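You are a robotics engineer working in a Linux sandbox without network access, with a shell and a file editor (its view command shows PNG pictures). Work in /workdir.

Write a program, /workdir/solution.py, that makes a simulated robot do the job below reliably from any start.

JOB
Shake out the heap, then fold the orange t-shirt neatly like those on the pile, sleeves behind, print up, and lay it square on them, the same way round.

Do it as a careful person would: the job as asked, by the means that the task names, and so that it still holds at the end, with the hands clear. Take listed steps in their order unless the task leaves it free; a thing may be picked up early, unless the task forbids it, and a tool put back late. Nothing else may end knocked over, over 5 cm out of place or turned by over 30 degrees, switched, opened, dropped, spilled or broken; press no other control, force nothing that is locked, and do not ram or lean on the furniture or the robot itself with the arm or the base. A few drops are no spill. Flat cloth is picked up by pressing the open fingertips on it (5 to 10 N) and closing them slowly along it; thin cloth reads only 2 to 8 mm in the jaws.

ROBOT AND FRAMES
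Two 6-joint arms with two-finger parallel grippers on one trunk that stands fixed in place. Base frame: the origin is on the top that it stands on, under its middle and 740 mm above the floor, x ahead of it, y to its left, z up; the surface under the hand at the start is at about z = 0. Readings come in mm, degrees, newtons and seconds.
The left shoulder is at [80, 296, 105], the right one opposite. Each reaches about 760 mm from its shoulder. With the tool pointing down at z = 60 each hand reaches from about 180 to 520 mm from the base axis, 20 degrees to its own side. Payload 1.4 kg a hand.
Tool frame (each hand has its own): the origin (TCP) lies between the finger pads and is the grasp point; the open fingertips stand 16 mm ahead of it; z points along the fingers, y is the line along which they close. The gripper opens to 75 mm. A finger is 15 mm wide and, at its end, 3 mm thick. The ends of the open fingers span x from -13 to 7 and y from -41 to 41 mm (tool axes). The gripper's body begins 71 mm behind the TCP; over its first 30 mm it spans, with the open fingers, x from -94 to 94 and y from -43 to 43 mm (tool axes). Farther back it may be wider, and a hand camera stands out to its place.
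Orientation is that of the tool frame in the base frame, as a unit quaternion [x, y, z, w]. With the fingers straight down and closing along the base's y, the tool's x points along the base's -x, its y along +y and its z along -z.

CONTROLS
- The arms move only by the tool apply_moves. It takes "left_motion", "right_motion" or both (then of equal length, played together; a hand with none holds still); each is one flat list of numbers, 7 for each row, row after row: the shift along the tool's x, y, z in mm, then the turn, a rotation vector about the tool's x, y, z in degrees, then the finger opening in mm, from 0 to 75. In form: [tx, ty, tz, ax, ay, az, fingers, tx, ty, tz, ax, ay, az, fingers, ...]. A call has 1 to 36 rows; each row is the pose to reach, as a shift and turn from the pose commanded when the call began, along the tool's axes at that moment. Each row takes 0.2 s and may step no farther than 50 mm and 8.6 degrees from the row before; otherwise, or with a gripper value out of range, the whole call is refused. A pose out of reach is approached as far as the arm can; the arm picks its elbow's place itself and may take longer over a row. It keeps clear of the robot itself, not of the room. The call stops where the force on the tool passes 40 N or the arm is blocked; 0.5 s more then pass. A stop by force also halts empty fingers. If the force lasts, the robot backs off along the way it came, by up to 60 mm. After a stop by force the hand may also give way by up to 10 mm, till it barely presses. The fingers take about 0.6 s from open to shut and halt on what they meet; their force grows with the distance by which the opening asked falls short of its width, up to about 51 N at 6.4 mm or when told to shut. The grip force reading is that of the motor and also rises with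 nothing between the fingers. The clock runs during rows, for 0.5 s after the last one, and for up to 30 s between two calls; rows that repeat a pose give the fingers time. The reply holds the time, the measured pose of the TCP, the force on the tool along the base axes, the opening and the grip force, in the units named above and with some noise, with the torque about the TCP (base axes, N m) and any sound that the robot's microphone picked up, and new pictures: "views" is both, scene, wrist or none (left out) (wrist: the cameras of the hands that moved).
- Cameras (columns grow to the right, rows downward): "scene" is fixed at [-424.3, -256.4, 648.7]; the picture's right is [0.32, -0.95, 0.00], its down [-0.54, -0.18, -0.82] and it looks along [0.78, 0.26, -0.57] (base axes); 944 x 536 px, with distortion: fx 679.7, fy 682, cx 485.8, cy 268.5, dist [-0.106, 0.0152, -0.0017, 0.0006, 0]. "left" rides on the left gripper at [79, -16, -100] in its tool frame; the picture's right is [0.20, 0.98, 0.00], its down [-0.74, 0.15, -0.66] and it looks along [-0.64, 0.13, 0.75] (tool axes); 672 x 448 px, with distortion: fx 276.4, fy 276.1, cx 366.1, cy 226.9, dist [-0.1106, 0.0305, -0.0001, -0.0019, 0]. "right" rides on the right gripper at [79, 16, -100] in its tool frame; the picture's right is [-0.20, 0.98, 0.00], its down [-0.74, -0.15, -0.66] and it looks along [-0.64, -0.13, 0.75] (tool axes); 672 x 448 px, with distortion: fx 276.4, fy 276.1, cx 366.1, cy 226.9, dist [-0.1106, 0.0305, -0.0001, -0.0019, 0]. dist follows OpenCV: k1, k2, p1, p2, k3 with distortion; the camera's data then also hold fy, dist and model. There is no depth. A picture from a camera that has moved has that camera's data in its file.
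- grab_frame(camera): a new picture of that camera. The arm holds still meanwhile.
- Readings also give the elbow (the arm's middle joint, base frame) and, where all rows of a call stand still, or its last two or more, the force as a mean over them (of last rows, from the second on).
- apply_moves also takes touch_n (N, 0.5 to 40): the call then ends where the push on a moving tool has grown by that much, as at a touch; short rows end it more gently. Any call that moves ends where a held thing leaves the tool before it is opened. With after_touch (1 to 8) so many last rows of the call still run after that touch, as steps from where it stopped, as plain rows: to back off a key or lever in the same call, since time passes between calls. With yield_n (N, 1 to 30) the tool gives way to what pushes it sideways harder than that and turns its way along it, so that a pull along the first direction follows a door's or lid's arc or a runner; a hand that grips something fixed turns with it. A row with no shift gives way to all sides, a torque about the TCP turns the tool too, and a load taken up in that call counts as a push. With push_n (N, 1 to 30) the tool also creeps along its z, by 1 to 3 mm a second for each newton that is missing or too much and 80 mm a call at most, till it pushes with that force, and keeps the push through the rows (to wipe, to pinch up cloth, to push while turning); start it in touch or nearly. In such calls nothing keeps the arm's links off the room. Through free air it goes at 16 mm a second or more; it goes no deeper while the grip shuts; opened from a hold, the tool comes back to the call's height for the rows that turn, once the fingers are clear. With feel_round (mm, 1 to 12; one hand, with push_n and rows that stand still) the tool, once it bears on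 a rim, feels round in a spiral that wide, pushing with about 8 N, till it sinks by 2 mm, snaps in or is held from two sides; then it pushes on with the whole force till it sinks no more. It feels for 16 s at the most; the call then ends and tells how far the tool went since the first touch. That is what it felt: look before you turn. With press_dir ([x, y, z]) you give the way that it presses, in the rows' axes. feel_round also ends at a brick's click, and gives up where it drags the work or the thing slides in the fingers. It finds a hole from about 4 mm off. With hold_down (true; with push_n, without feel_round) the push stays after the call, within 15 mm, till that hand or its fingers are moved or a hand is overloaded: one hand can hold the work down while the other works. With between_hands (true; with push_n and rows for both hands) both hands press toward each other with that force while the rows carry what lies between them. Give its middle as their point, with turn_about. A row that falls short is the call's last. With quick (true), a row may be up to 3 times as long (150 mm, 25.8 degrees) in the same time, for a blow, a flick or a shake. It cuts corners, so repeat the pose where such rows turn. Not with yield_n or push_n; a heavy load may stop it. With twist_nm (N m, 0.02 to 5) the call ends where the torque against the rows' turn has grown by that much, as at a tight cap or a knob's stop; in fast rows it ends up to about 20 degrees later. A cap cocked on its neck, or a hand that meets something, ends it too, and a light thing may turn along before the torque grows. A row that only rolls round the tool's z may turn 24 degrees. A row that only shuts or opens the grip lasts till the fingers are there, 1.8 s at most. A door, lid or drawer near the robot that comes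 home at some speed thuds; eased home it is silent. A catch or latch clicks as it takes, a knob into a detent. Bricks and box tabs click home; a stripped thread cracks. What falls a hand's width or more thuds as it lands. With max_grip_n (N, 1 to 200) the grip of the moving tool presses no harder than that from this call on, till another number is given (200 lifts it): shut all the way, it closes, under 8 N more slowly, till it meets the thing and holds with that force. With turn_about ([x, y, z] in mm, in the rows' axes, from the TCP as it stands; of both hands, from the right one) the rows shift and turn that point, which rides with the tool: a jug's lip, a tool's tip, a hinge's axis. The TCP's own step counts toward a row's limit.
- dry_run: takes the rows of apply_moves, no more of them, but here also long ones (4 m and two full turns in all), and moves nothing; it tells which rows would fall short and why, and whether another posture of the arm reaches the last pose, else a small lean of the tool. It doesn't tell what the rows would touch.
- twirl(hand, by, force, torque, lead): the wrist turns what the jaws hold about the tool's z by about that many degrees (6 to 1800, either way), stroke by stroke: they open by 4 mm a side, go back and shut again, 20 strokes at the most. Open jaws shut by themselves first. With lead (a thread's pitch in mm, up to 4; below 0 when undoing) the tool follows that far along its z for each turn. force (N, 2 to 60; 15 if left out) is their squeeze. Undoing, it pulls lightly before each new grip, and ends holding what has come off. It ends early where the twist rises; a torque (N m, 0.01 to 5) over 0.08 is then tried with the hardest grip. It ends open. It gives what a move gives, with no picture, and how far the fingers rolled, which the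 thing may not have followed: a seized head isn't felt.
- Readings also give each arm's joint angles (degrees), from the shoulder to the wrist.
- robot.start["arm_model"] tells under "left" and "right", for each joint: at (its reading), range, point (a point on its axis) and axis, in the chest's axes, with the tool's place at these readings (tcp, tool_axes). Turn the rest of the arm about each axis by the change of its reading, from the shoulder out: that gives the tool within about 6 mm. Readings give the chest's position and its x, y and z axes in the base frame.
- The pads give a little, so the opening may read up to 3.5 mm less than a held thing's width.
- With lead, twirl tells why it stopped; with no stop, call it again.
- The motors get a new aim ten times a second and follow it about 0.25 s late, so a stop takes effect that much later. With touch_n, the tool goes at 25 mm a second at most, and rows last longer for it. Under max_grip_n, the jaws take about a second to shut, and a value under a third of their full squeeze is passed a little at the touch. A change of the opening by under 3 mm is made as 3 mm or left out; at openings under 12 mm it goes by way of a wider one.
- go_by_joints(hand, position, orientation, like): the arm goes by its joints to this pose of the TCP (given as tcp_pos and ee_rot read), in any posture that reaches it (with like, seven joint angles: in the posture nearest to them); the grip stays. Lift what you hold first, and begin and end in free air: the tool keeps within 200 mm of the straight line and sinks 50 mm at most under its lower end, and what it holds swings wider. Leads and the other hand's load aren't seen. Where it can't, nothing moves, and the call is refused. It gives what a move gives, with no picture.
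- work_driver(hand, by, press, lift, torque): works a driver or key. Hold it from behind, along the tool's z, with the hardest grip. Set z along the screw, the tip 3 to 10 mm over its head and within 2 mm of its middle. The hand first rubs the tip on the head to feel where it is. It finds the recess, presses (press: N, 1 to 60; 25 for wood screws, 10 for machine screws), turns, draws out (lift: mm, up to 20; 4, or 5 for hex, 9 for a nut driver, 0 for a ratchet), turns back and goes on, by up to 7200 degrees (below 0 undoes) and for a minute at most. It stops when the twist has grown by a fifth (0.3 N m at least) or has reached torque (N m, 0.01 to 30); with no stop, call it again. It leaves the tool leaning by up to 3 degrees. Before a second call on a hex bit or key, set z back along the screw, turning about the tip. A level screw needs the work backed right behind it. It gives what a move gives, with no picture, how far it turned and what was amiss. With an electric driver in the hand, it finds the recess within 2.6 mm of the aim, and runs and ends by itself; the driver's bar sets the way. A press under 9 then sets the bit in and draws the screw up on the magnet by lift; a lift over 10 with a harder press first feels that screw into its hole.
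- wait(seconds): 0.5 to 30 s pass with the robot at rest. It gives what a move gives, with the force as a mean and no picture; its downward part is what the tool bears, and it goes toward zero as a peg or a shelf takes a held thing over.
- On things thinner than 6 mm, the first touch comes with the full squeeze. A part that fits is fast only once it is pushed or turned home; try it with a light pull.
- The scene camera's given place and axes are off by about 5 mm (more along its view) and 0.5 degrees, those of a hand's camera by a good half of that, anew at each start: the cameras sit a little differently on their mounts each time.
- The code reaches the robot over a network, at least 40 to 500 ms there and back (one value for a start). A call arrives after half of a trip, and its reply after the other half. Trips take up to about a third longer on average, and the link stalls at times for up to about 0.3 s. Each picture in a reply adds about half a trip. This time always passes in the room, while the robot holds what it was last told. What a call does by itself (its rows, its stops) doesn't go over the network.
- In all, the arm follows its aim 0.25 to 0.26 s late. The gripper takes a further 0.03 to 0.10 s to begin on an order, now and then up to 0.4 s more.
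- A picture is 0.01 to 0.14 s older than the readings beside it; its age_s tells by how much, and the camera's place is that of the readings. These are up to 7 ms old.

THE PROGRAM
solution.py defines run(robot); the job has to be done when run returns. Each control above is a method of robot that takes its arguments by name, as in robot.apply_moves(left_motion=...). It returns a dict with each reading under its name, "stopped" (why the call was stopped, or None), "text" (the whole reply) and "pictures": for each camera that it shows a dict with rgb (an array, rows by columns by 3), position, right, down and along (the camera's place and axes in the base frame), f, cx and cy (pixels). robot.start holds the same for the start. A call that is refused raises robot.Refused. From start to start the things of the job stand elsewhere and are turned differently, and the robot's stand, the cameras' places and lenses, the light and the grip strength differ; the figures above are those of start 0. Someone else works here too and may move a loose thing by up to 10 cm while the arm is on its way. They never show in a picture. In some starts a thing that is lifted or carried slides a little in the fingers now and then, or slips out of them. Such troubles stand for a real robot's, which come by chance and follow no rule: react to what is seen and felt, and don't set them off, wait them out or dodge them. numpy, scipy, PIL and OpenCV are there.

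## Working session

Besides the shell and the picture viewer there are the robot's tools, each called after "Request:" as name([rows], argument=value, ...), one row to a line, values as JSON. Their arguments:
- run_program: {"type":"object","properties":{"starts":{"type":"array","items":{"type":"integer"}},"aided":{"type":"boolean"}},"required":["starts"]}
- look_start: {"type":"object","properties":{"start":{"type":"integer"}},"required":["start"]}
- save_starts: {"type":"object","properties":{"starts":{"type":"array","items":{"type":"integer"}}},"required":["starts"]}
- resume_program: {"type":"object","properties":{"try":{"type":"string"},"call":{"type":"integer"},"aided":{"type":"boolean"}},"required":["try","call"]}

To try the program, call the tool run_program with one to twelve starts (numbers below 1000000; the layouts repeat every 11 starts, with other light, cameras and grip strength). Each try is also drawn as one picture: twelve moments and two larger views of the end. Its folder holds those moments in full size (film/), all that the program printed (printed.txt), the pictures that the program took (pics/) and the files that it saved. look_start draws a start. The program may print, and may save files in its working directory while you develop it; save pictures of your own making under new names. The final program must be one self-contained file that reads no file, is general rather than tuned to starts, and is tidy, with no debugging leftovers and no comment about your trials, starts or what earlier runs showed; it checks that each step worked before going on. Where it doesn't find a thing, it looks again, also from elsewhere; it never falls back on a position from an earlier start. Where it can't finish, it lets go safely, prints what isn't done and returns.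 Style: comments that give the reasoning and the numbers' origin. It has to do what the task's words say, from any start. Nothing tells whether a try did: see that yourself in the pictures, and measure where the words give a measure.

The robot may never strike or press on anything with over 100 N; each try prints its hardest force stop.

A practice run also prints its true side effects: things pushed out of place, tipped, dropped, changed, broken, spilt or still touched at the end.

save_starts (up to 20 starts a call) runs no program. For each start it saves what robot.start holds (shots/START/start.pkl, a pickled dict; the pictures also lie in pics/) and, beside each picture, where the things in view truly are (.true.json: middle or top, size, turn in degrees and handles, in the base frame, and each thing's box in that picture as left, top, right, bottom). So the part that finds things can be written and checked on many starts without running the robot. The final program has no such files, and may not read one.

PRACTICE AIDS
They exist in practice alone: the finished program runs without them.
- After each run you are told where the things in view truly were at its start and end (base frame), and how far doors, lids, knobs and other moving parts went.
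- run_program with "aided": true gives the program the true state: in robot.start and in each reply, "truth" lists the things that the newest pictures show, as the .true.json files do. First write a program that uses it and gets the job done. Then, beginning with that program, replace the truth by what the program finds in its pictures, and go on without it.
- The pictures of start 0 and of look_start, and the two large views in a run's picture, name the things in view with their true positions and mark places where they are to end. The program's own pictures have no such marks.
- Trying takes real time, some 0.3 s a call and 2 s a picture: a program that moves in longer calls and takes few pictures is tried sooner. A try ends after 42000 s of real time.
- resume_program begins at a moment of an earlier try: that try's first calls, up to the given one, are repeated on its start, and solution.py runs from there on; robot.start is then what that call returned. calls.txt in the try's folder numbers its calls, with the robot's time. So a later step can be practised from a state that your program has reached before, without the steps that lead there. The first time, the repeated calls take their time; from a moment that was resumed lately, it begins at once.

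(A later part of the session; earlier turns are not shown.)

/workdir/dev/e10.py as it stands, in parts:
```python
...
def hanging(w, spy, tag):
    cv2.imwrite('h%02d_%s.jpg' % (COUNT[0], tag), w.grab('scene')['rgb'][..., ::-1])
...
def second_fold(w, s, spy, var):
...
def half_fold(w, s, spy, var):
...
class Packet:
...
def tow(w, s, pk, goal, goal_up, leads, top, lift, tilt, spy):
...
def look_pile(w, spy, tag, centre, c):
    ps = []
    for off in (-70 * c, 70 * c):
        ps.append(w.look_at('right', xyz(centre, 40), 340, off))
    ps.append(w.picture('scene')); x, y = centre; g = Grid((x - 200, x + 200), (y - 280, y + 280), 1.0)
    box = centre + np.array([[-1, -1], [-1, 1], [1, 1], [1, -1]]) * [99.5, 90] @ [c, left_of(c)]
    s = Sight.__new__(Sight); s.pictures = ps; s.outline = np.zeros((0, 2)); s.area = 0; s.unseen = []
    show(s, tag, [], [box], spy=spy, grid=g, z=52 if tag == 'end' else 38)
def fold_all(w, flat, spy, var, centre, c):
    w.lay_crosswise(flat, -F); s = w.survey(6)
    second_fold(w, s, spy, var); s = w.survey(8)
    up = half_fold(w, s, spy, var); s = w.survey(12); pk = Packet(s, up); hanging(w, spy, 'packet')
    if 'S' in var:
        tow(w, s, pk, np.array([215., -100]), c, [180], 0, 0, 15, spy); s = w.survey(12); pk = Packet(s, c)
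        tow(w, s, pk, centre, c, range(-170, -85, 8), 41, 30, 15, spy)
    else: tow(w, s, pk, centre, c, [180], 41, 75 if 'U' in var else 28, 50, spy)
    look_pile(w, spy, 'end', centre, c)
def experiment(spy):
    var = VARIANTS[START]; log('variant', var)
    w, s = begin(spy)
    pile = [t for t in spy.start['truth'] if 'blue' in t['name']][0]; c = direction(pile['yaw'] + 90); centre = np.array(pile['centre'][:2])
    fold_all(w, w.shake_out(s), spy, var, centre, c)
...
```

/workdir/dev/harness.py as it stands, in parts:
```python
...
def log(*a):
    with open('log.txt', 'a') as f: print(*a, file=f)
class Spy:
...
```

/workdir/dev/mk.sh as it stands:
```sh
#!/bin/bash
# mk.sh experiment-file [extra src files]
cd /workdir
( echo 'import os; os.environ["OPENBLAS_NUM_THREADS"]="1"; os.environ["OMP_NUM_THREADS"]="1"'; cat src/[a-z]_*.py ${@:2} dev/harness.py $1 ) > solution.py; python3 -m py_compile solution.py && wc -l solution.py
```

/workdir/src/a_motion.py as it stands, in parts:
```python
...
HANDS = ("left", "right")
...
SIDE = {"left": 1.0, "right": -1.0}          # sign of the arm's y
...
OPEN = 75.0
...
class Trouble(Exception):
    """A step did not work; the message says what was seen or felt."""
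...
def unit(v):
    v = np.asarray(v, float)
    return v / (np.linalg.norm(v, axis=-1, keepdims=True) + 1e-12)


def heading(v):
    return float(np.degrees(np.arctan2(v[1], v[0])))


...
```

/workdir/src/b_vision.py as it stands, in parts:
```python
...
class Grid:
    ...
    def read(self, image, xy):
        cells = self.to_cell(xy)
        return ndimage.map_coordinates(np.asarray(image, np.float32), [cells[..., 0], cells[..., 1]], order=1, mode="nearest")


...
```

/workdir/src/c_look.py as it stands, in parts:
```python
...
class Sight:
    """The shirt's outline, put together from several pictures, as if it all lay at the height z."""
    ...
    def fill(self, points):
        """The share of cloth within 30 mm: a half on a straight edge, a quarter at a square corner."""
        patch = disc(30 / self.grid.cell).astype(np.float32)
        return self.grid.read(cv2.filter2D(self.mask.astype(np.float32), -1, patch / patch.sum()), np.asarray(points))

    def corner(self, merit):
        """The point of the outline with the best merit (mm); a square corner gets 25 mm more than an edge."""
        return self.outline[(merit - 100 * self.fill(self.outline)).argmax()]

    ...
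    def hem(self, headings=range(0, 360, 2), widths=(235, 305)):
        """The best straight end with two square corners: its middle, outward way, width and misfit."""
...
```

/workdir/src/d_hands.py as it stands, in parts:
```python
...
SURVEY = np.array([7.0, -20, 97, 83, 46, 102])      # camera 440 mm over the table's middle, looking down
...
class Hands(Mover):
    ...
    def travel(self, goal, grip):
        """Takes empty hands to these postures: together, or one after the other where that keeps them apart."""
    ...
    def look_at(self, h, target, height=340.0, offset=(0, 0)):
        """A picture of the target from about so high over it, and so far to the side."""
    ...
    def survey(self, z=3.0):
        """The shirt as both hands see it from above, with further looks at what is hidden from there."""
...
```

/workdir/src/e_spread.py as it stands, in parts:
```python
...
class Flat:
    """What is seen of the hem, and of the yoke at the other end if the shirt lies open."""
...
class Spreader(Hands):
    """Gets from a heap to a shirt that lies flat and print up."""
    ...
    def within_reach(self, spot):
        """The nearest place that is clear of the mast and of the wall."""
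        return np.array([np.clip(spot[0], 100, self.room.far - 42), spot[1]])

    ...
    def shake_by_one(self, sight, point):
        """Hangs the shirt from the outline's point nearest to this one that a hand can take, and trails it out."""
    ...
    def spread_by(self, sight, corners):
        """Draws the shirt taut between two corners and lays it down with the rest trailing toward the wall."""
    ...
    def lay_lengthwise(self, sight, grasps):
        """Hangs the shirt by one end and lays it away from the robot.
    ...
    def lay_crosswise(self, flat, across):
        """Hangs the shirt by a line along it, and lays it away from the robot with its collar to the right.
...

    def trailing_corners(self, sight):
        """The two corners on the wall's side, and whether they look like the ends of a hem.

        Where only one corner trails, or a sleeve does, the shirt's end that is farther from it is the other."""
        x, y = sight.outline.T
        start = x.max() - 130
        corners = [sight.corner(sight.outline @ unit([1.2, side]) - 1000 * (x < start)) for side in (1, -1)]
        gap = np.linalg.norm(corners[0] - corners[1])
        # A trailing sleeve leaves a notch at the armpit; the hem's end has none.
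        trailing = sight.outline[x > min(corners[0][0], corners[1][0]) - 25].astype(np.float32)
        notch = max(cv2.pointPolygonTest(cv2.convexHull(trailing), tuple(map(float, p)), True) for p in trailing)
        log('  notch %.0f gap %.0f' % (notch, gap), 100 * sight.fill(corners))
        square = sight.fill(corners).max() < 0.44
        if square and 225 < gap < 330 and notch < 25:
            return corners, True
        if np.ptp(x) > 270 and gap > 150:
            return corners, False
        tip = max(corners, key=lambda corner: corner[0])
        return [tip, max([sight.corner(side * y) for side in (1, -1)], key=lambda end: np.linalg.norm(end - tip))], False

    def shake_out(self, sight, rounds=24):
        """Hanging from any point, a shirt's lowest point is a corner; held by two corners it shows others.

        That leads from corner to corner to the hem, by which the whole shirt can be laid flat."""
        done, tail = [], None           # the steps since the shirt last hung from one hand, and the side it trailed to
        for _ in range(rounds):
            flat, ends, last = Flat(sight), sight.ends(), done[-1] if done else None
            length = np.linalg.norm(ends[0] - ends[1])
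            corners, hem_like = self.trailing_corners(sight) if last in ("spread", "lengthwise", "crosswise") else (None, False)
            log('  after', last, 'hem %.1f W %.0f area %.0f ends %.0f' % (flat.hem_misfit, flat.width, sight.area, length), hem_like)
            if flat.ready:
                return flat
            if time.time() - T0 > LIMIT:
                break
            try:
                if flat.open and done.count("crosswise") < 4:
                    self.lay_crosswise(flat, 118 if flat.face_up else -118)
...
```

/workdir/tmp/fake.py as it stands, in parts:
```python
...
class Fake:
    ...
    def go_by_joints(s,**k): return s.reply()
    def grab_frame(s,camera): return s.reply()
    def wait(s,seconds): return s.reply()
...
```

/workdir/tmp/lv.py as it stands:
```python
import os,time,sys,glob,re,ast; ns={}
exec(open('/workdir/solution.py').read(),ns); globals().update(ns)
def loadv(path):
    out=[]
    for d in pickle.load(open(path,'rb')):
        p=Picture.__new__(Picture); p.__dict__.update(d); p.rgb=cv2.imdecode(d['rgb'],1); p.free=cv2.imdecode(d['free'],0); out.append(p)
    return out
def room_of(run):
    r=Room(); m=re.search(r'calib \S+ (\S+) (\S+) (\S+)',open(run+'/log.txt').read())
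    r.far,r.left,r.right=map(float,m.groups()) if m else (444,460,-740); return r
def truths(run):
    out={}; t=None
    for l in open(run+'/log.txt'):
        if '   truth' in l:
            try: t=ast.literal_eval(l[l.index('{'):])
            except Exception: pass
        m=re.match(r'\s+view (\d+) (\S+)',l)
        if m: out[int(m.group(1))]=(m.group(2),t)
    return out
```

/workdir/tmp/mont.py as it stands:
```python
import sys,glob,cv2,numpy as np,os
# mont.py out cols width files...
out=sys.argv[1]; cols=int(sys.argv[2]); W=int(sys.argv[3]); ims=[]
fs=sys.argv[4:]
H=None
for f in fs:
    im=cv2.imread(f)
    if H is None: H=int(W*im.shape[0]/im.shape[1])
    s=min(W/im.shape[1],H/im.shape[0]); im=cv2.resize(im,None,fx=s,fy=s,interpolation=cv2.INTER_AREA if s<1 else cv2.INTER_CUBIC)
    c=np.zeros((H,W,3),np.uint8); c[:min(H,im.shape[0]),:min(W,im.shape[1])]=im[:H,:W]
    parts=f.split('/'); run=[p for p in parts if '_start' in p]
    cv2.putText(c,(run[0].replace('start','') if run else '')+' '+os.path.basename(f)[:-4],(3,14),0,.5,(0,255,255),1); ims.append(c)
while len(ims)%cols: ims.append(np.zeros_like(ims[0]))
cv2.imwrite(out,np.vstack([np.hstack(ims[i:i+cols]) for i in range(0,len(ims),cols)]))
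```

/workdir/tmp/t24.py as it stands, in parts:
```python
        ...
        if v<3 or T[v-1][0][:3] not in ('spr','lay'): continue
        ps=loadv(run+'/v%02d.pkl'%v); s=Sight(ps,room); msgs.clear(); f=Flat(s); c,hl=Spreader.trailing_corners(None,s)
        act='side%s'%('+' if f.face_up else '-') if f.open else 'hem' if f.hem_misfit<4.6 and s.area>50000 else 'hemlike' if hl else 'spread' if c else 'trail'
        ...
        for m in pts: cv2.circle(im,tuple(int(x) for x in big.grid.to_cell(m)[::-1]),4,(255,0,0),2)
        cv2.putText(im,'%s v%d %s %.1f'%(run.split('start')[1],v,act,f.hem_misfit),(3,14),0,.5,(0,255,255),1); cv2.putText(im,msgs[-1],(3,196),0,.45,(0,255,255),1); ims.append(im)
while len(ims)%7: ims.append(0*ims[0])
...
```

View /workdir/tmp/m.jpg

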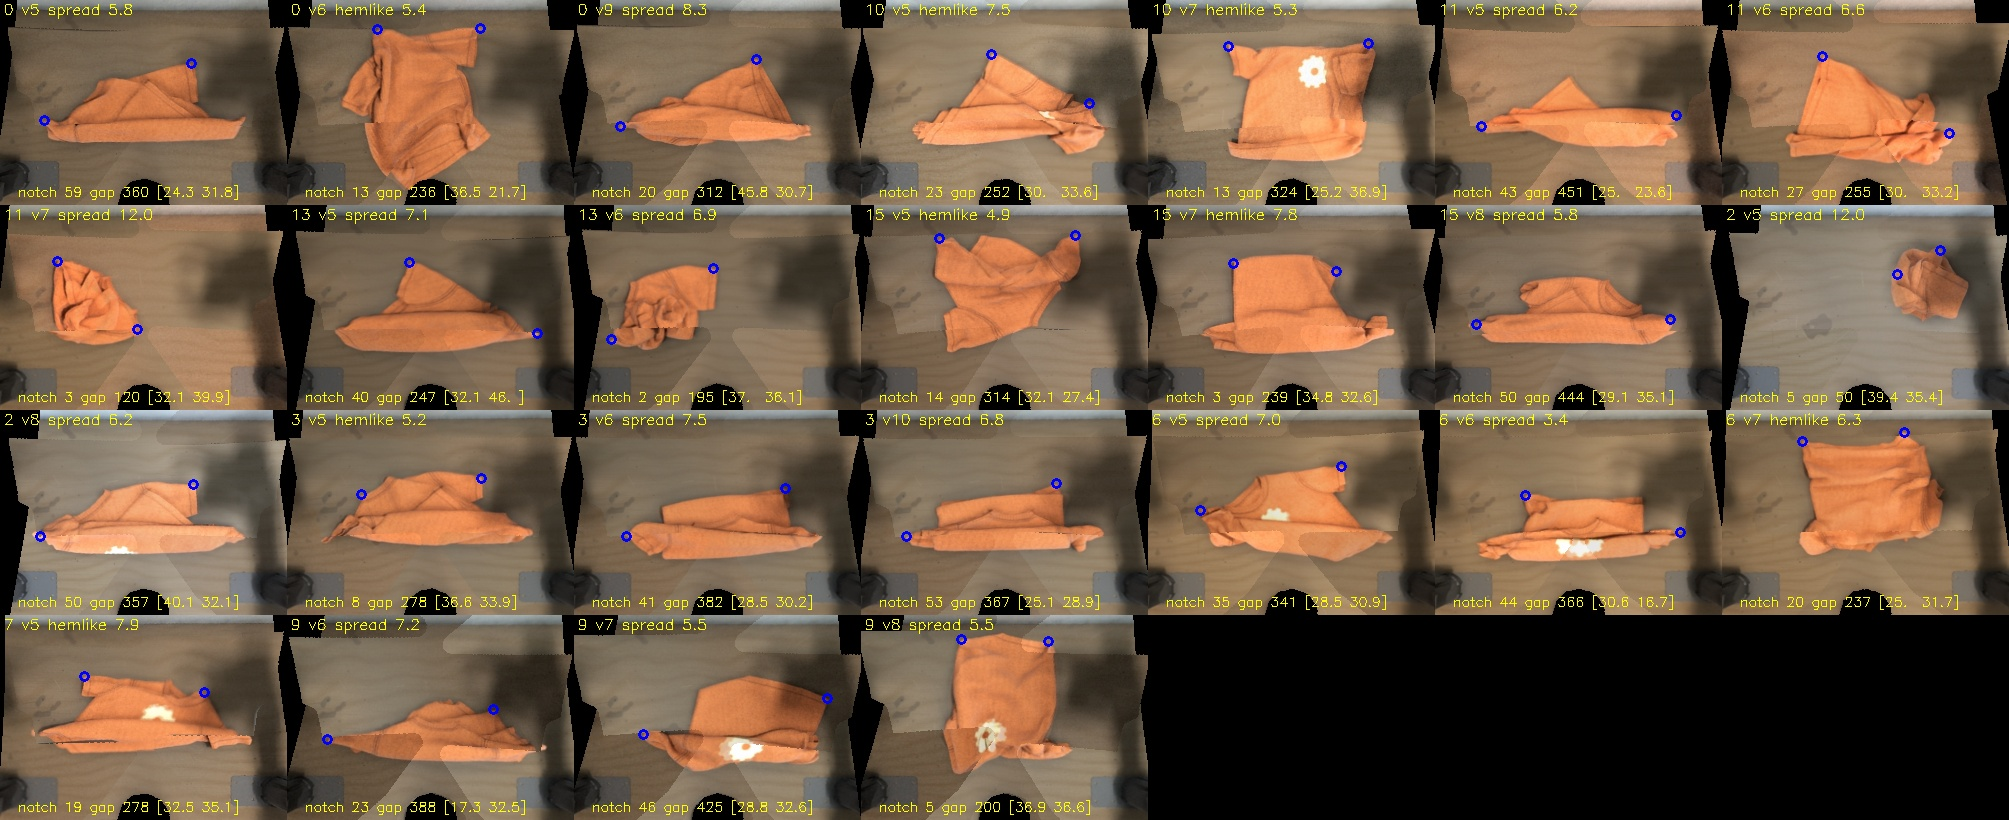

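```bash
cd /workdir; python3 - <<'E'
s=open('src/e_spread.py').read()
a=s.index('    def trailing_corners'); b=s.index('    def shake_out')
s=s[:a]+'''    def trailing_corners(self, sight, spread):
        """Two corners to go on with, and whether they look like the ends of a hem.

        They are those on the wall's side. Where only one trails after a spread, or a sleeve does,
        the other is that end of the spread line which is farther from it."""
        x, y = sight.outline.T
        ends = [sight.corner(side * y - 1000 * (x > x.min() + 110)) for side in (1, -1)]
        start = max(x.max() - 130, max(ends[0][0], ends[1][0]) + 35 if spread else 0)
        if x.max() < start + 25:
            return None, False
        corners = [sight.corner(sight.outline @ unit([1.2, side]) - 1000 * (x < start)) for side in (1, -1)]
        gap = np.linalg.norm(corners[0] - corners[1])
        # A trailing sleeve leaves a notch at the armpit; the hem's end has none.
        trailing = sight.outline[x > start].astype(np.float32)
        notch = max(cv2.pointPolygonTest(cv2.convexHull(trailing), tuple(map(float, p)), True) for p in trailing)
        log('  notch %.0f gap %.0f' % (notch, gap), 100 * sight.fill(corners))
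        if 235 < gap < 310 and notch < 17 and abs(corners[0][0] - corners[1][0]) < 75:
            return corners, True
        if np.ptp(x) > 255 and gap > 150:
            return corners, False
        tip = max(corners, key=lambda corner: corner[0])
        return [tip, max(ends, key=lambda end: np.linalg.norm(end - tip))], False

'''+s[b:]
s=s.replace("self.trailing_corners(sight) if","self.trailing_corners(sight, last == \"spread\") if")
open('src/e_spread.py','w').write(s)
E
dev/mk.sh dev/e10.py; cd tmp; sed -i "s/trailing_corners(None,s)/trailing_corners(None,s,T[v-1][0][:3]=='spr')/; s/msgs\[-1\]/(msgs or [''])[-1]/" t24.py; python3 t24.py
```

```text
1303 solution.py
```

View /workdir/tmp/m.jpg

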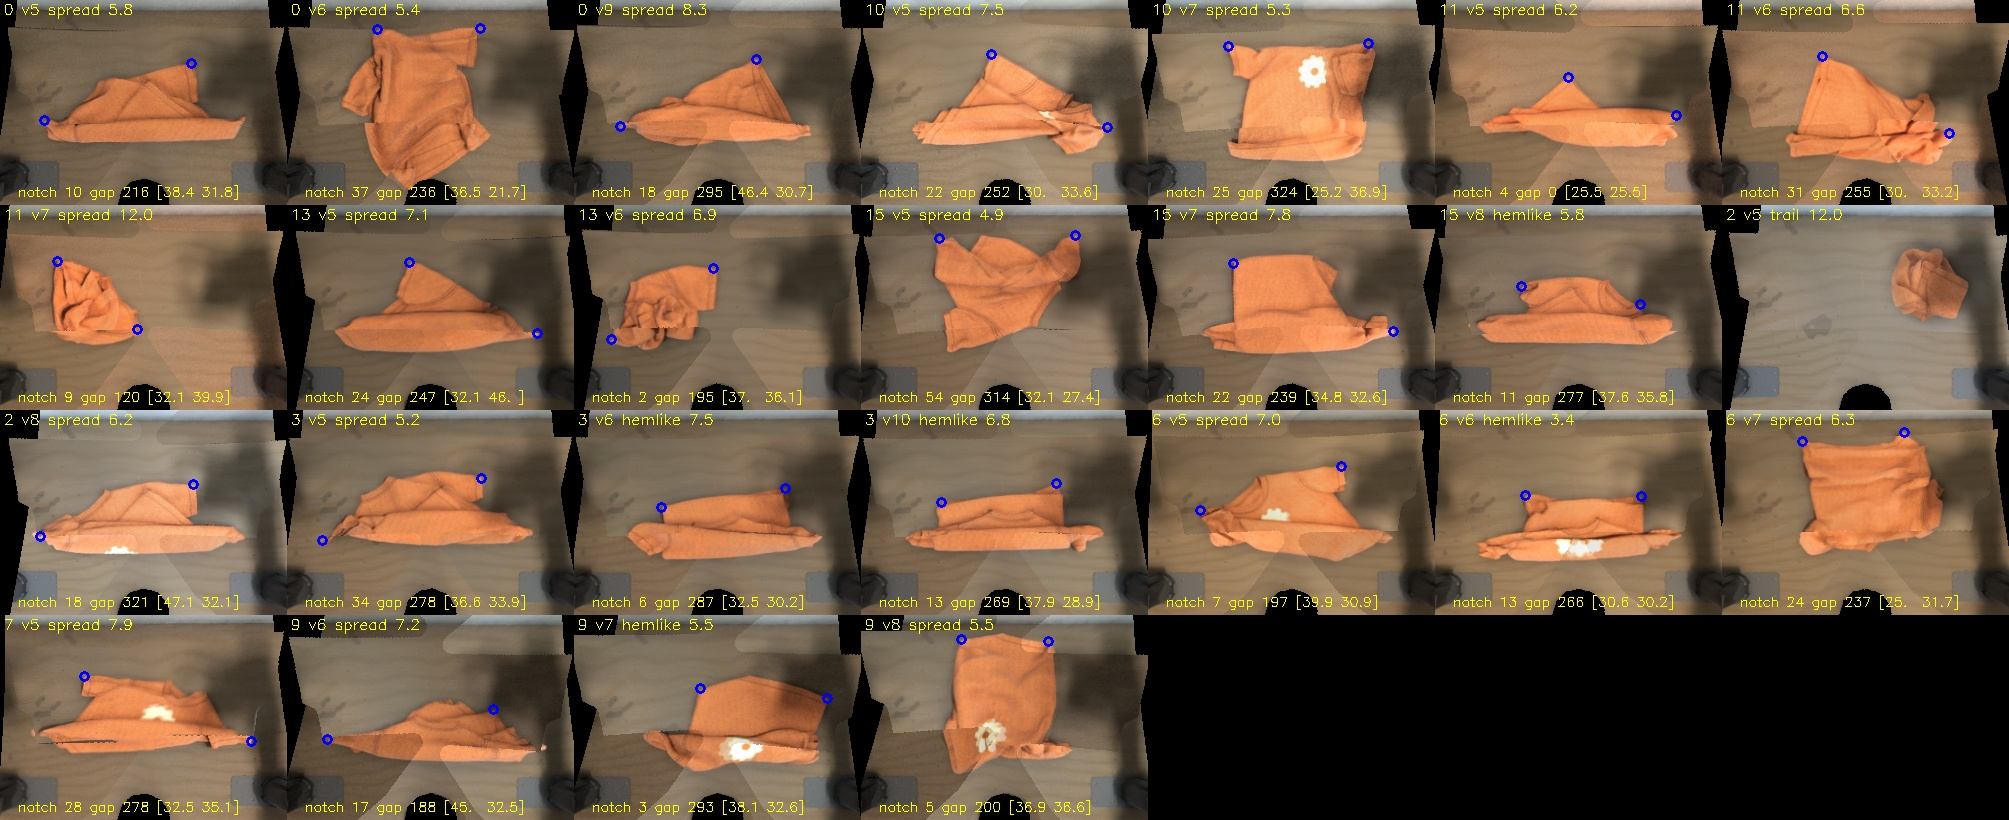

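```bash
cd /workdir/tmp; sed -n '17,40p' t19.py | cut -c1-260; cat > t25.py <<'E'
from lv import *
from fake import Fake
open('log.txt','w'); f=Fake(ns); spy=Spy(f); w=Spreader(spy); w.room.far=445; w.room.left=462; w.room.right=-740; f.room=w.room; t=time.time()
ns['show']=lambda *a,**k: None
def view(run,k,z=3): return Sight(loadv('/workdir/runs/%s/v%02d.pkl'%(run,k)),w.room,z)
def T(name,fn):
    print('--',name); w.travel(dict.fromkeys(HANDS,SURVEY),OPEN); t0=f.t
    try: fn()
    except Exception: traceback.print_exc()
    print('   time %.0f'%(f.t-t0), [w.arms[h].tip().round() for h in HANDS])
s=view('013_start2',2); T('trail',lambda: w.shake_by_one(s,s.corner(np.linalg.norm(s.outline-s.centre,axis=1))))
s=view('013_start7',4); T('spread',lambda: w.spread_by(s,s.ends()))
s=view('013_start10',7); T('spread short',lambda: w.spread_by(s,w.trailing_corners(s,True)[0]))
for r,k in ((7,6),(8,7)):
    s=view('013_start%d'%r,k); fl=Flat(s); T('hem',lambda: w.lay_lengthwise(s,[(w.within_reach(fl.at_hem(a)),heading(fl.down)) for a in (118,-118)]))
for r,k in ((5,5),(3,7),(7,7),(8,6),(3,8)):
    s=view('013_start%d'%r,k); fl=Flat(s); T('side %s'%fl.face_up,lambda: w.lay_crosswise(fl,118 if fl.face_up else -118))
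class Fl:
    up=np.array([0,-1.]); sight=None; top=np.zeros(2)
    def at_hem(s,a): return np.array([272+a,180.])
    def at_shoulder(s,a): return np.array([272+a,-160.])
for a in (-83,-118,118): T('fold %d'%a,lambda: w.lay_crosswise(Fl(),a))
T('look',lambda: [w.look_at(h,np.array([230,SIDE[h]*300,0.])) for h in HANDS])
E
sed -i "s/def grab_frame(s,camera): return s.reply()/def grab_frame(s,camera): return s.reply()/" fake.py; python3 t25.py 2>&1 | cut -c1-150; grep -E "cost|span" log.txt | tr '\n' ' '
```

```text
for r,k in (('012_start7',4),('012_start7',5),('012_start8',5),('012_start10',3),('012_start9',3),('012_start13',4)): print(r,k,w.trailing_corners(view(r,k),True))
s=view('012_start2',5); T('hem',lambda: w.lay_by_hem(s,*s.hem()[:3]))
s=view('012_start2',6); flat=Flat(s,direction(180)); T('shoulders',lambda: w.lay_out(s, [(flat.shoulder(side * 105), heading(flat.up)) for side in (1, -1)], 240, 335))
T('fold1',lambda: first_fold(w,flat,spy))
flat2=Flat(view('010_start3',8),direction(0)); T('fold1 far',lambda: first_fold(w,flat2,spy))
s=mirror(view('012_start15',6),14,10); T('fold2',lambda: second_fold(w,s,spy,''))
s=mirror(view('012_start2',7),14,20)
for var in ('H','2'): T('half'+var,lambda: half_fold(w,s,spy,var))
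s=view('012_start2',8); s=mirror(s); pk=Packet(s,direction(90)); pk.centre=np.array([313.,90]); pk.size=np.array([200.,175]); pk.up=direction(90)
s.border=lambda c,e: c+np.min(pk.size/2/(np.abs([e@pk.up,e@left_of(pk.up)])+1e-6))*e
for x,y,a in ((179,-508,-22),(220,-482,2),(80,-512,14)):
    c=direction(a); centre=np.array([x,y],float); pk.centre=np.array([313.,90]); pk.up=direction(90)
    T('towB %d'%x,lambda: tow(w,s,pk,centre,c,[180],41,28,50,spy))
    T('tug1',lambda: tow(w,s,pk,np.array([215.,-100]),c,[180],0,0,15,spy)); pk.centre=np.array([215.,-100]); pk.up=c
    T('tug2',lambda: tow(w,s,pk,centre,c,range(-170,-85,8),41,30,15,spy))
    T('look',lambda: look_pile(w,spy,'pile',centre,c))
print(time.time()-t)
-- trail
  crowd left row 0 of 14 9 idx 9 [299. 236. 109.]
  crowd right row 0 of 14 10 idx 9 [ 298. -237.  113.]
   time 21 [array([255., 215.,  90.]), array([ 242., -306.,  228.])]
-- spread
   time 18 [array([185., 220.,  84.]), array([ 185., -220.,   84.])]
-- spread short
   time 20 [array([185., 221.,  84.]), array([ 185., -221.,   84.])]
-- hem
   time 23 [array([383., 140.,  80.]), array([ 383., -140.,   80.])]
-- hem
   time 24 [array([383., 140.,  80.]), array([ 383., -140.,   80.])]
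-- side True
   time 24 [array([389., 179.,  80.]), array([ 389., -179.,   80.])]
-- side True
   time 21 [array([389., 179.,  80.]), array([ 389., -179.,   80.])]
-- side False
   time 25 [array([389., 179.,  80.]), array([ 389., -179.,   80.])]
-- side False
   time 25 [array([389., 179.,  80.]), array([ 389., -179.,   80.])]
-- side False
   time 19 [array([389., 179.,  80.]), array([ 389., -179.,   80.])]
-- fold -83
   time 20 [array([389., 179.,  80.]), array([ 389., -179.,   80.])]
-- fold -118
   time 21 [array([389., 179.,  80.]), array([ 389., -179.,   80.])]
-- fold 118
   time 21 [array([389., 179.,  80.]), array([ 389., -179.,   80.])]
-- look
   time 8 [array([242., 306., 228.]), array([ 214., -331.,  151.])]
span 440.94541975195636 span 441.0172961930434 span 280.9350990357816 span 280.946342019006 cost 101.2395809476111 span 358.02905248403715 cost 155.61379057367492 span 358.0003211780911 cost 97.44556040904189 span 357.96582438093134 cost 115.94805636576464 span 357.9664505376013 cost 7.059584303251067 span 358.0194229779156 cost 8.104826918698135e-09 span 357.99231769865145 cost 126.14669698254187 span 357.9636810330751 cost 122.10013413818552 span 357.97342107751024 
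```

```bash
cd /workdir; python3 - <<'E'
s=open('dev/e10.py').read()
a=s.index('def fold_all'); b=s.index('def experiment')
s=s[:a]+'''def again(w, z, fn):
    for k in range(3):
        try: return fn(w.survey(z))
        except Missed: log('MISSED')
    raise Trouble('missed thrice')
def fold_all(w, flat, spy, var, centre, c):
    try: w.lay_crosswise(flat, -F)
    except Missed: again(w, 3, lambda s: w.lay_crosswise(Flat(s), -F))
    again(w, 6, lambda s: second_fold(w, s, spy, var))
    up = again(w, 8, lambda s: half_fold(w, s, spy, var)); s = w.survey(12); pk = Packet(s, up); hanging(w, spy, 'packet')
    if 'S' in var:
        tow(w, s, pk, np.array([215., -100]), c, [180], 0, 0, 15, spy); s = w.survey(12); pk = Packet(s, c)
        tow(w, s, pk, centre, c, range(-170, -85, 8), 41, 30, 15, spy)
    else: tow(w, s, pk, centre, c, [180], 41, 75 if 'U' in var else 28, 50, spy)
    look_pile(w, spy, 'end', centre, c)
'''+s[b:]
open('dev/e10.py','w').write(s)
E
dev/mk.sh dev/e10.py; cd tmp; sed -i -e '/trailing_corners/d' -e '/lay_by_hem/d' -e '/lay_out/d' -e '/first_fold/d' t19.py; python3 t19.py 2>&1 | grep -v -e '^--' -e time | head
```

```text
1309 solution.py
  crowd left row 0 of 14 9 idx 9 [299. 236. 109.]
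  crowd right row 0 of 14 10 idx 9 [ 298. -237.  113.]
12.223159313201904
```

Request:
run_program(starts=[0,2,3,5,6,7,8,9,10,11,13,15], aided=true)

```text
start 0: the program ran to its end; ended at 410 s after 178 calls; force stops 0; side effects: none; picture: runs/016_start0/film.png
truly, at the start (base frame, mm): small orange t-shirt middle [188.0, -86.0, 22.0], its own corners (two of the hem, then the upper outer ends) [[276.0, -80.0, 2.0], [216.0, -10.0, 10.0], [134.0, 6.0, 15.0], [207.0, -190.0, 1.0]], the middle of its top edge [96.0, -26.0, 7.0], 23% lying open; folded blue t-shirt middle [179.0, -508.0, 30.0], turned -112.0 degrees; folded grey t-shirt middle [178.0, -517.0, 10.0], turned -115.0 degrees
truly, at the end (base frame, mm): small orange t-shirt middle [174.0, -504.0, 53.0], its own corners (two of the hem, then the upper outer ends) [[295.0, -513.0, 44.0], [245.0, -587.0, 48.0], [195.0, -486.0, 60.0], [192.0, -440.0, 50.0]], the middle of its top edge [249.0, -554.0, 58.0], 27% lying open; folded blue t-shirt middle [162.0, -542.0, 30.0], turned -113.0 degrees; folded grey t-shirt middle [173.0, -526.0, 10.0], turned -114.0 degrees

start 2: the program ran to its end; ended at 270 s after 113 calls; force stops 0; side effects: none; picture: runs/016_start2/film.png
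truly, at the start (base frame, mm): small orange t-shirt middle [171.0, -87.0, 22.0], its own corners (two of the hem, then the upper outer ends) [[167.0, 1.0, 2.0], [95.0, -57.0, 10.0], [78.0, -138.0, 15.0], [275.0, -70.0, 1.0]], the middle of its top edge [109.0, -178.0, 7.0], 24% lying open; folded blue t-shirt middle [134.0, -521.0, 30.0], turned -76.0 degrees; folded grey t-shirt middle [141.0, -522.0, 10.0], turned -79.0 degrees
truly, at the end (base frame, mm): small orange t-shirt middle [287.0, 12.0, 9.0], its own corners (two of the hem, then the upper outer ends) [[387.0, 132.0, 2.0], [413.0, -123.0, 9.0], [214.0, -165.0, 14.0], [258.0, 182.0, 1.0]], the middle of its top edge [136.0, 14.0, 2.0], 62% lying open
<run_path>.Trouble: the shirt could not be laid flat

start 3: the program ran to its end; ended at 361 s after 151 calls; force stops 0; side effects: none; picture: runs/016_start3/film.png
truly, at the start (base frame, mm): small orange t-shirt middle [189.0, -86.0, 22.0], its own corners (two of the hem, then the upper outer ends) [[277.0, -90.0, 2.0], [225.0, -14.0, 10.0], [145.0, 11.0, 15.0], [197.0, -192.0, 1.0]], the middle of its top edge [103.0, -18.0, 7.0], 24% lying open; folded blue t-shirt middle [114.0, -507.0, 30.0], turned -99.0 degrees; folded grey t-shirt middle [117.0, -515.0, 10.0], turned -102.0 degrees
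truly, at the end (base frame, mm): small orange t-shirt middle [105.0, -537.0, 56.0], its own corners (two of the hem, then the upper outer ends) [[178.0, -543.0, 55.0], [125.0, -590.0, 47.0], [137.0, -514.0, 67.0], [187.0, -476.0, 51.0]], the middle of its top edge [152.0, -579.0, 61.0], 25% lying open; folded blue t-shirt middle [102.0, -506.0, 30.0], turned -104.0 degrees; folded grey t-shirt middle [117.0, -515.0, 10.0], turned -102.0 degrees

start 5: the program ran to its end; ended at 277 s after 112 calls; force stops 0; side effects: none; picture: runs/016_start5/film.png
truly, at the start (base frame, mm): small orange t-shirt middle [169.0, -89.0, 22.0], its own corners (two of the hem, then the upper outer ends) [[147.0, -4.0, 2.0], [89.0, -75.0, 10.0], [89.0, -159.0, 15.0], [268.0, -50.0, 1.0]], the middle of its top edge [128.0, -191.0, 7.0], 24% lying open; folded blue t-shirt middle [220.0, -482.0, 30.0], turned -88.0 degrees; folded grey t-shirt middle [227.0, -488.0, 10.0], turned -90.0 degrees
truly, at the end (base frame, mm): small orange t-shirt middle [294.0, -13.0, 9.0], its own corners (two of the hem, then the upper outer ends) [[393.0, -125.0, 1.0], [408.0, 149.0, 8.0], [213.0, 140.0, 7.0], [214.0, -107.0, 23.0]], the middle of its top edge [149.0, -55.0, 2.0], 62% lying open
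<run_path>.Trouble: the shirt could not be laid flat

start 6: the program ran to its end; ended at 276 s after 104 calls; force stops 0; side effects: none; picture: runs/016_start6/film.png
truly, at the start (base frame, mm): small orange t-shirt middle [172.0, -86.0, 22.0], its own corners (two of the hem, then the upper outer ends) [[186.0, 2.0, 2.0], [104.0, -41.0, 10.0], [71.0, -118.0, 15.0], [278.0, -89.0, 1.0]], the middle of its top edge [95.0, -163.0, 7.0], 24% lying open; folded blue t-shirt middle [151.0, -509.0, 30.0], turned -91.0 degrees; folded grey t-shirt middle [157.0, -516.0, 10.0], turned -93.0 degrees
truly, at the end (base frame, mm): small orange t-shirt middle [289.0, -26.0, 7.0], its own corners (two of the hem, then the upper outer ends) [[387.0, 156.0, 15.0], [183.0, 170.0, 3.0], [165.0, -90.0, 6.0], [303.0, -130.0, 10.0]], the middle of its top edge [300.0, -199.0, 2.0], 71% lying open
<run_path>.Trouble: the shirt could not be laid flat

start 7: the program ran to its end; ended at 278 s after 105 calls; force stops 0; side effects: none; picture: runs/016_start7/film.png
truly, at the start (base frame, mm): small orange t-shirt middle [169.0, -89.0, 22.0], its own corners (two of the hem, then the upper outer ends) [[148.0, -3.0, 2.0], [89.0, -74.0, 10.0], [88.0, -158.0, 15.0], [268.0, -51.0, 1.0]], the middle of its top edge [127.0, -190.0, 7.0], 24% lying open; folded blue t-shirt middle [131.0, -514.0, 30.0], turned -84.0 degrees; folded grey t-shirt middle [138.0, -518.0, 10.0], turned -87.0 degrees
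truly, at the end (base frame, mm): small orange t-shirt middle [293.0, 6.0, 9.0], its own corners (two of the hem, then the upper outer ends) [[382.0, 199.0, 5.0], [188.0, 180.0, 2.0], [171.0, -57.0, 1.0], [309.0, -75.0, 11.0]], the middle of its top edge [297.0, -161.0, 2.0], 62% lying open
<run_path>.Trouble: the shirt could not be laid flat

start 8: the program ran to its end; ended at 365 s after 152 calls; force stops 0; side effects: none; picture: runs/016_start8/film.png
truly, at the start (base frame, mm): small orange t-shirt middle [168.0, -93.0, 22.0], its own corners (two of the hem, then the upper outer ends) [[121.0, -17.0, 2.0], [88.0, -103.0, 10.0], [112.0, -183.0, 15.0], [251.0, -26.0, 1.0]], the middle of its top edge [159.0, -202.0, 7.0], 24% lying open; folded blue t-shirt middle [184.0, -505.0, 30.0], turned -87.0 degrees; folded grey t-shirt middle [191.0, -511.0, 10.0], turned -89.0 degrees
truly, at the end (base frame, mm): small orange t-shirt middle [161.0, -528.0, 54.0], its own corners (two of the hem, then the upper outer ends) [[299.0, -499.0, 34.0], [258.0, -599.0, 28.0], [100.0, -486.0, 52.0], [114.0, -468.0, 59.0]], the middle of its top edge [204.0, -556.0, 49.0], 28% lying open; folded blue t-shirt middle [184.0, -504.0, 30.0], turned -87.0 degrees; folded grey t-shirt middle [191.0, -511.0, 10.0], turned -89.0 degrees

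start 9: the program ran to its end; ended at 326 s after 140 calls; force stops 0; side effects: none; picture: runs/016_start9/film.png
truly, at the start (base frame, mm): small orange t-shirt middle [186.0, -106.0, 22.0], its own corners (two of the hem, then the upper outer ends) [[156.0, -189.0, 2.0], [244.0, -162.0, 10.0], [291.0, -94.0, 15.0], [82.0, -82.0, 1.0]], the middle of its top edge [277.0, -45.0, 7.0], 24% lying open; folded blue t-shirt middle [219.0, -471.0, 30.0], turned -95.0 degrees; folded grey t-shirt middle [223.0, -478.0, 10.0], turned -98.0 degrees
truly, at the end (base frame, mm): small orange t-shirt middle [192.0, -509.0, 52.0], its own corners (two of the hem, then the upper outer ends) [[338.0, -458.0, 41.0], [271.0, -590.0, 21.0], [215.0, -477.0, 64.0], [173.0, -466.0, 63.0]], the middle of its top edge [266.0, -546.0, 48.0], 28% lying open; folded blue t-shirt middle [218.0, -471.0, 30.0], turned -95.0 degrees

start 10: the program ran to its end; ended at 258 s after 101 calls; force stops 0; side effects: none; picture: runs/016_start10/film.png
truly, at the start (base frame, mm): small orange t-shirt middle [179.0, -107.0, 22.0], its own corners (two of the hem, then the upper outer ends) [[109.0, -161.0, 2.0], [197.0, -186.0, 10.0], [274.0, -154.0, 15.0], [105.0, -32.0, 1.0]], the middle of its top edge [288.0, -105.0, 7.0], 24% lying open; folded blue t-shirt middle [80.0, -512.0, 30.0], turned -76.0 degrees; folded grey t-shirt middle [87.0, -513.0, 10.0], turned -78.0 degrees
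truly, at the end (base frame, mm): small orange t-shirt middle [270.0, -2.0, 7.0], its own corners (two of the hem, then the upper outer ends) [[448.0, 98.0, 2.0], [378.0, -148.0, 5.0], [199.0, -127.0, 1.0], [222.0, 146.0, 1.0]], the middle of its top edge [114.0, 4.0, 3.0], 73% lying open
<run_path>.Trouble: the shirt could not be laid flat

start 11: the program ran to its end; ended at 240 s after 104 calls; force stops 0; side effects: none; picture: runs/016_start11/film.png
truly, at the start (base frame, mm): small orange t-shirt middle [188.0, -86.0, 22.0], its own corners (two of the hem, then the upper outer ends) [[276.0, -80.0, 2.0], [216.0, -10.0, 10.0], [134.0, 6.0, 15.0], [207.0, -190.0, 1.0]], the middle of its top edge [96.0, -26.0, 7.0], 23% lying open; folded blue t-shirt middle [179.0, -508.0, 30.0], turned -112.0 degrees; folded grey t-shirt middle [178.0, -517.0, 10.0], turned -115.0 degrees
truly, at the end (base frame, mm): small orange t-shirt middle [168.0, -6.0, 16.0], its own corners (two of the hem, then the upper outer ends) [[306.0, 78.0, 3.0], [161.0, -80.0, 9.0], [200.0, -206.0, 5.0], [173.0, 204.0, 4.0]], the middle of its top edge [135.0, -15.0, 20.0], 32% lying open
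<run_path>.Trouble: the shirt could not be laid flat

start 13: the program ran to its end; ended at 379 s after 146 calls; force stops 0; side effects: none; picture: runs/016_start13/film.png
truly, at the start (base frame, mm): small orange t-shirt middle [171.0, -87.0, 22.0], its own corners (two of the hem, then the upper outer ends) [[167.0, 1.0, 2.0], [95.0, -57.0, 10.0], [78.0, -138.0, 15.0], [275.0, -70.0, 1.0]], the middle of its top edge [109.0, -178.0, 7.0], 24% lying open; folded blue t-shirt middle [134.0, -521.0, 30.0], turned -76.0 degrees; folded grey t-shirt middle [141.0, -522.0, 10.0], turned -79.0 degrees
truly, at the end (base frame, mm): small orange t-shirt middle [146.0, -566.0, 44.0], its own corners (two of the hem, then the upper outer ends) [[206.0, -529.0, 51.0], [213.0, -609.0, 23.0], [181.0, -522.0, 57.0], [185.0, -451.0, 50.0]], the middle of its top edge [253.0, -572.0, 42.0], 30% lying open; folded blue t-shirt middle [134.0, -521.0, 30.0], turned -76.0 degrees; folded grey t-shirt middle [141.0, -522.0, 10.0], turned -79.0 degrees

start 15: the program ran to its end; ended at 273 s after 108 calls; force stops 0; side effects: none; picture: runs/016_start15/film.png
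truly, at the start (base frame, mm): small orange t-shirt middle [168.0, -92.0, 22.0], its own corners (two of the hem, then the upper outer ends) [[125.0, -14.0, 2.0], [87.0, -98.0, 10.0], [107.0, -179.0, 15.0], [254.0, -30.0, 1.0]], the middle of its top edge [153.0, -201.0, 7.0], 24% lying open; folded blue t-shirt middle [214.0, -496.0, 30.0], turned -69.0 degrees; folded grey t-shirt middle [221.0, -496.0, 10.0], turned -72.0 degrees
truly, at the end (base frame, mm): small orange t-shirt middle [289.0, -16.0, 11.0], its own corners (two of the hem, then the upper outer ends) [[353.0, 133.0, 30.0], [356.0, -112.0, 25.0], [233.0, -163.0, 11.0], [181.0, 104.0, 23.0]], the middle of its top edge [140.0, -46.0, 2.0], 57% lying open
<run_path>.Trouble: the shirt could not be laid flat
```

```bash
cd /workdir; f=""; for s in 0 3 8 9 13; do f="$f $(ls runs/016_start$s/v*.jpg | tail -6)"; done; python3 tmp/mont.py tmp/m.jpg 6 340 $f; for s in 0 2 3 5 6 7 8 9 10 11 13 15; do echo -n "$s: "; ls runs/016_start$s | grep '^v.*jpg' | sed -e 's/^v.._//' -e 's/.jpg//' | tr '\n' ' '; grep -c MISSED runs/016_start$s/log.txt; grep TROUBLE runs/016_start$s/log.txt | cut -c1-150; done
```

```text
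0: trail trail trail spread spread spread hem side-118 side-83 fold1 strip packet packet end 1
2: trail spread hem side118 hem hem hem 0
3: trail trail trail spread spread hem side-118 side-83 fold1 strip packet end 0
5: trail spread side-118 hem spread spread hem 0
6: trail spread spread spread hem hem side-118 0
7: trail trail spread hem spread hem side-118 0
8: trail trail spread spread spread hem side-118 side-83 fold1 strip packet end 0
9: trail trail spread spread hem side118 side-83 fold1 strip packet end 0
10: trail trail spread spread spread spread hem 0
11: trail trail trail spread spread spread spread 0
13: trail spread spread hem side118 side118 side-83 fold1 strip packet end 0
15: trail spread side118 hem hem hem hem 0
```

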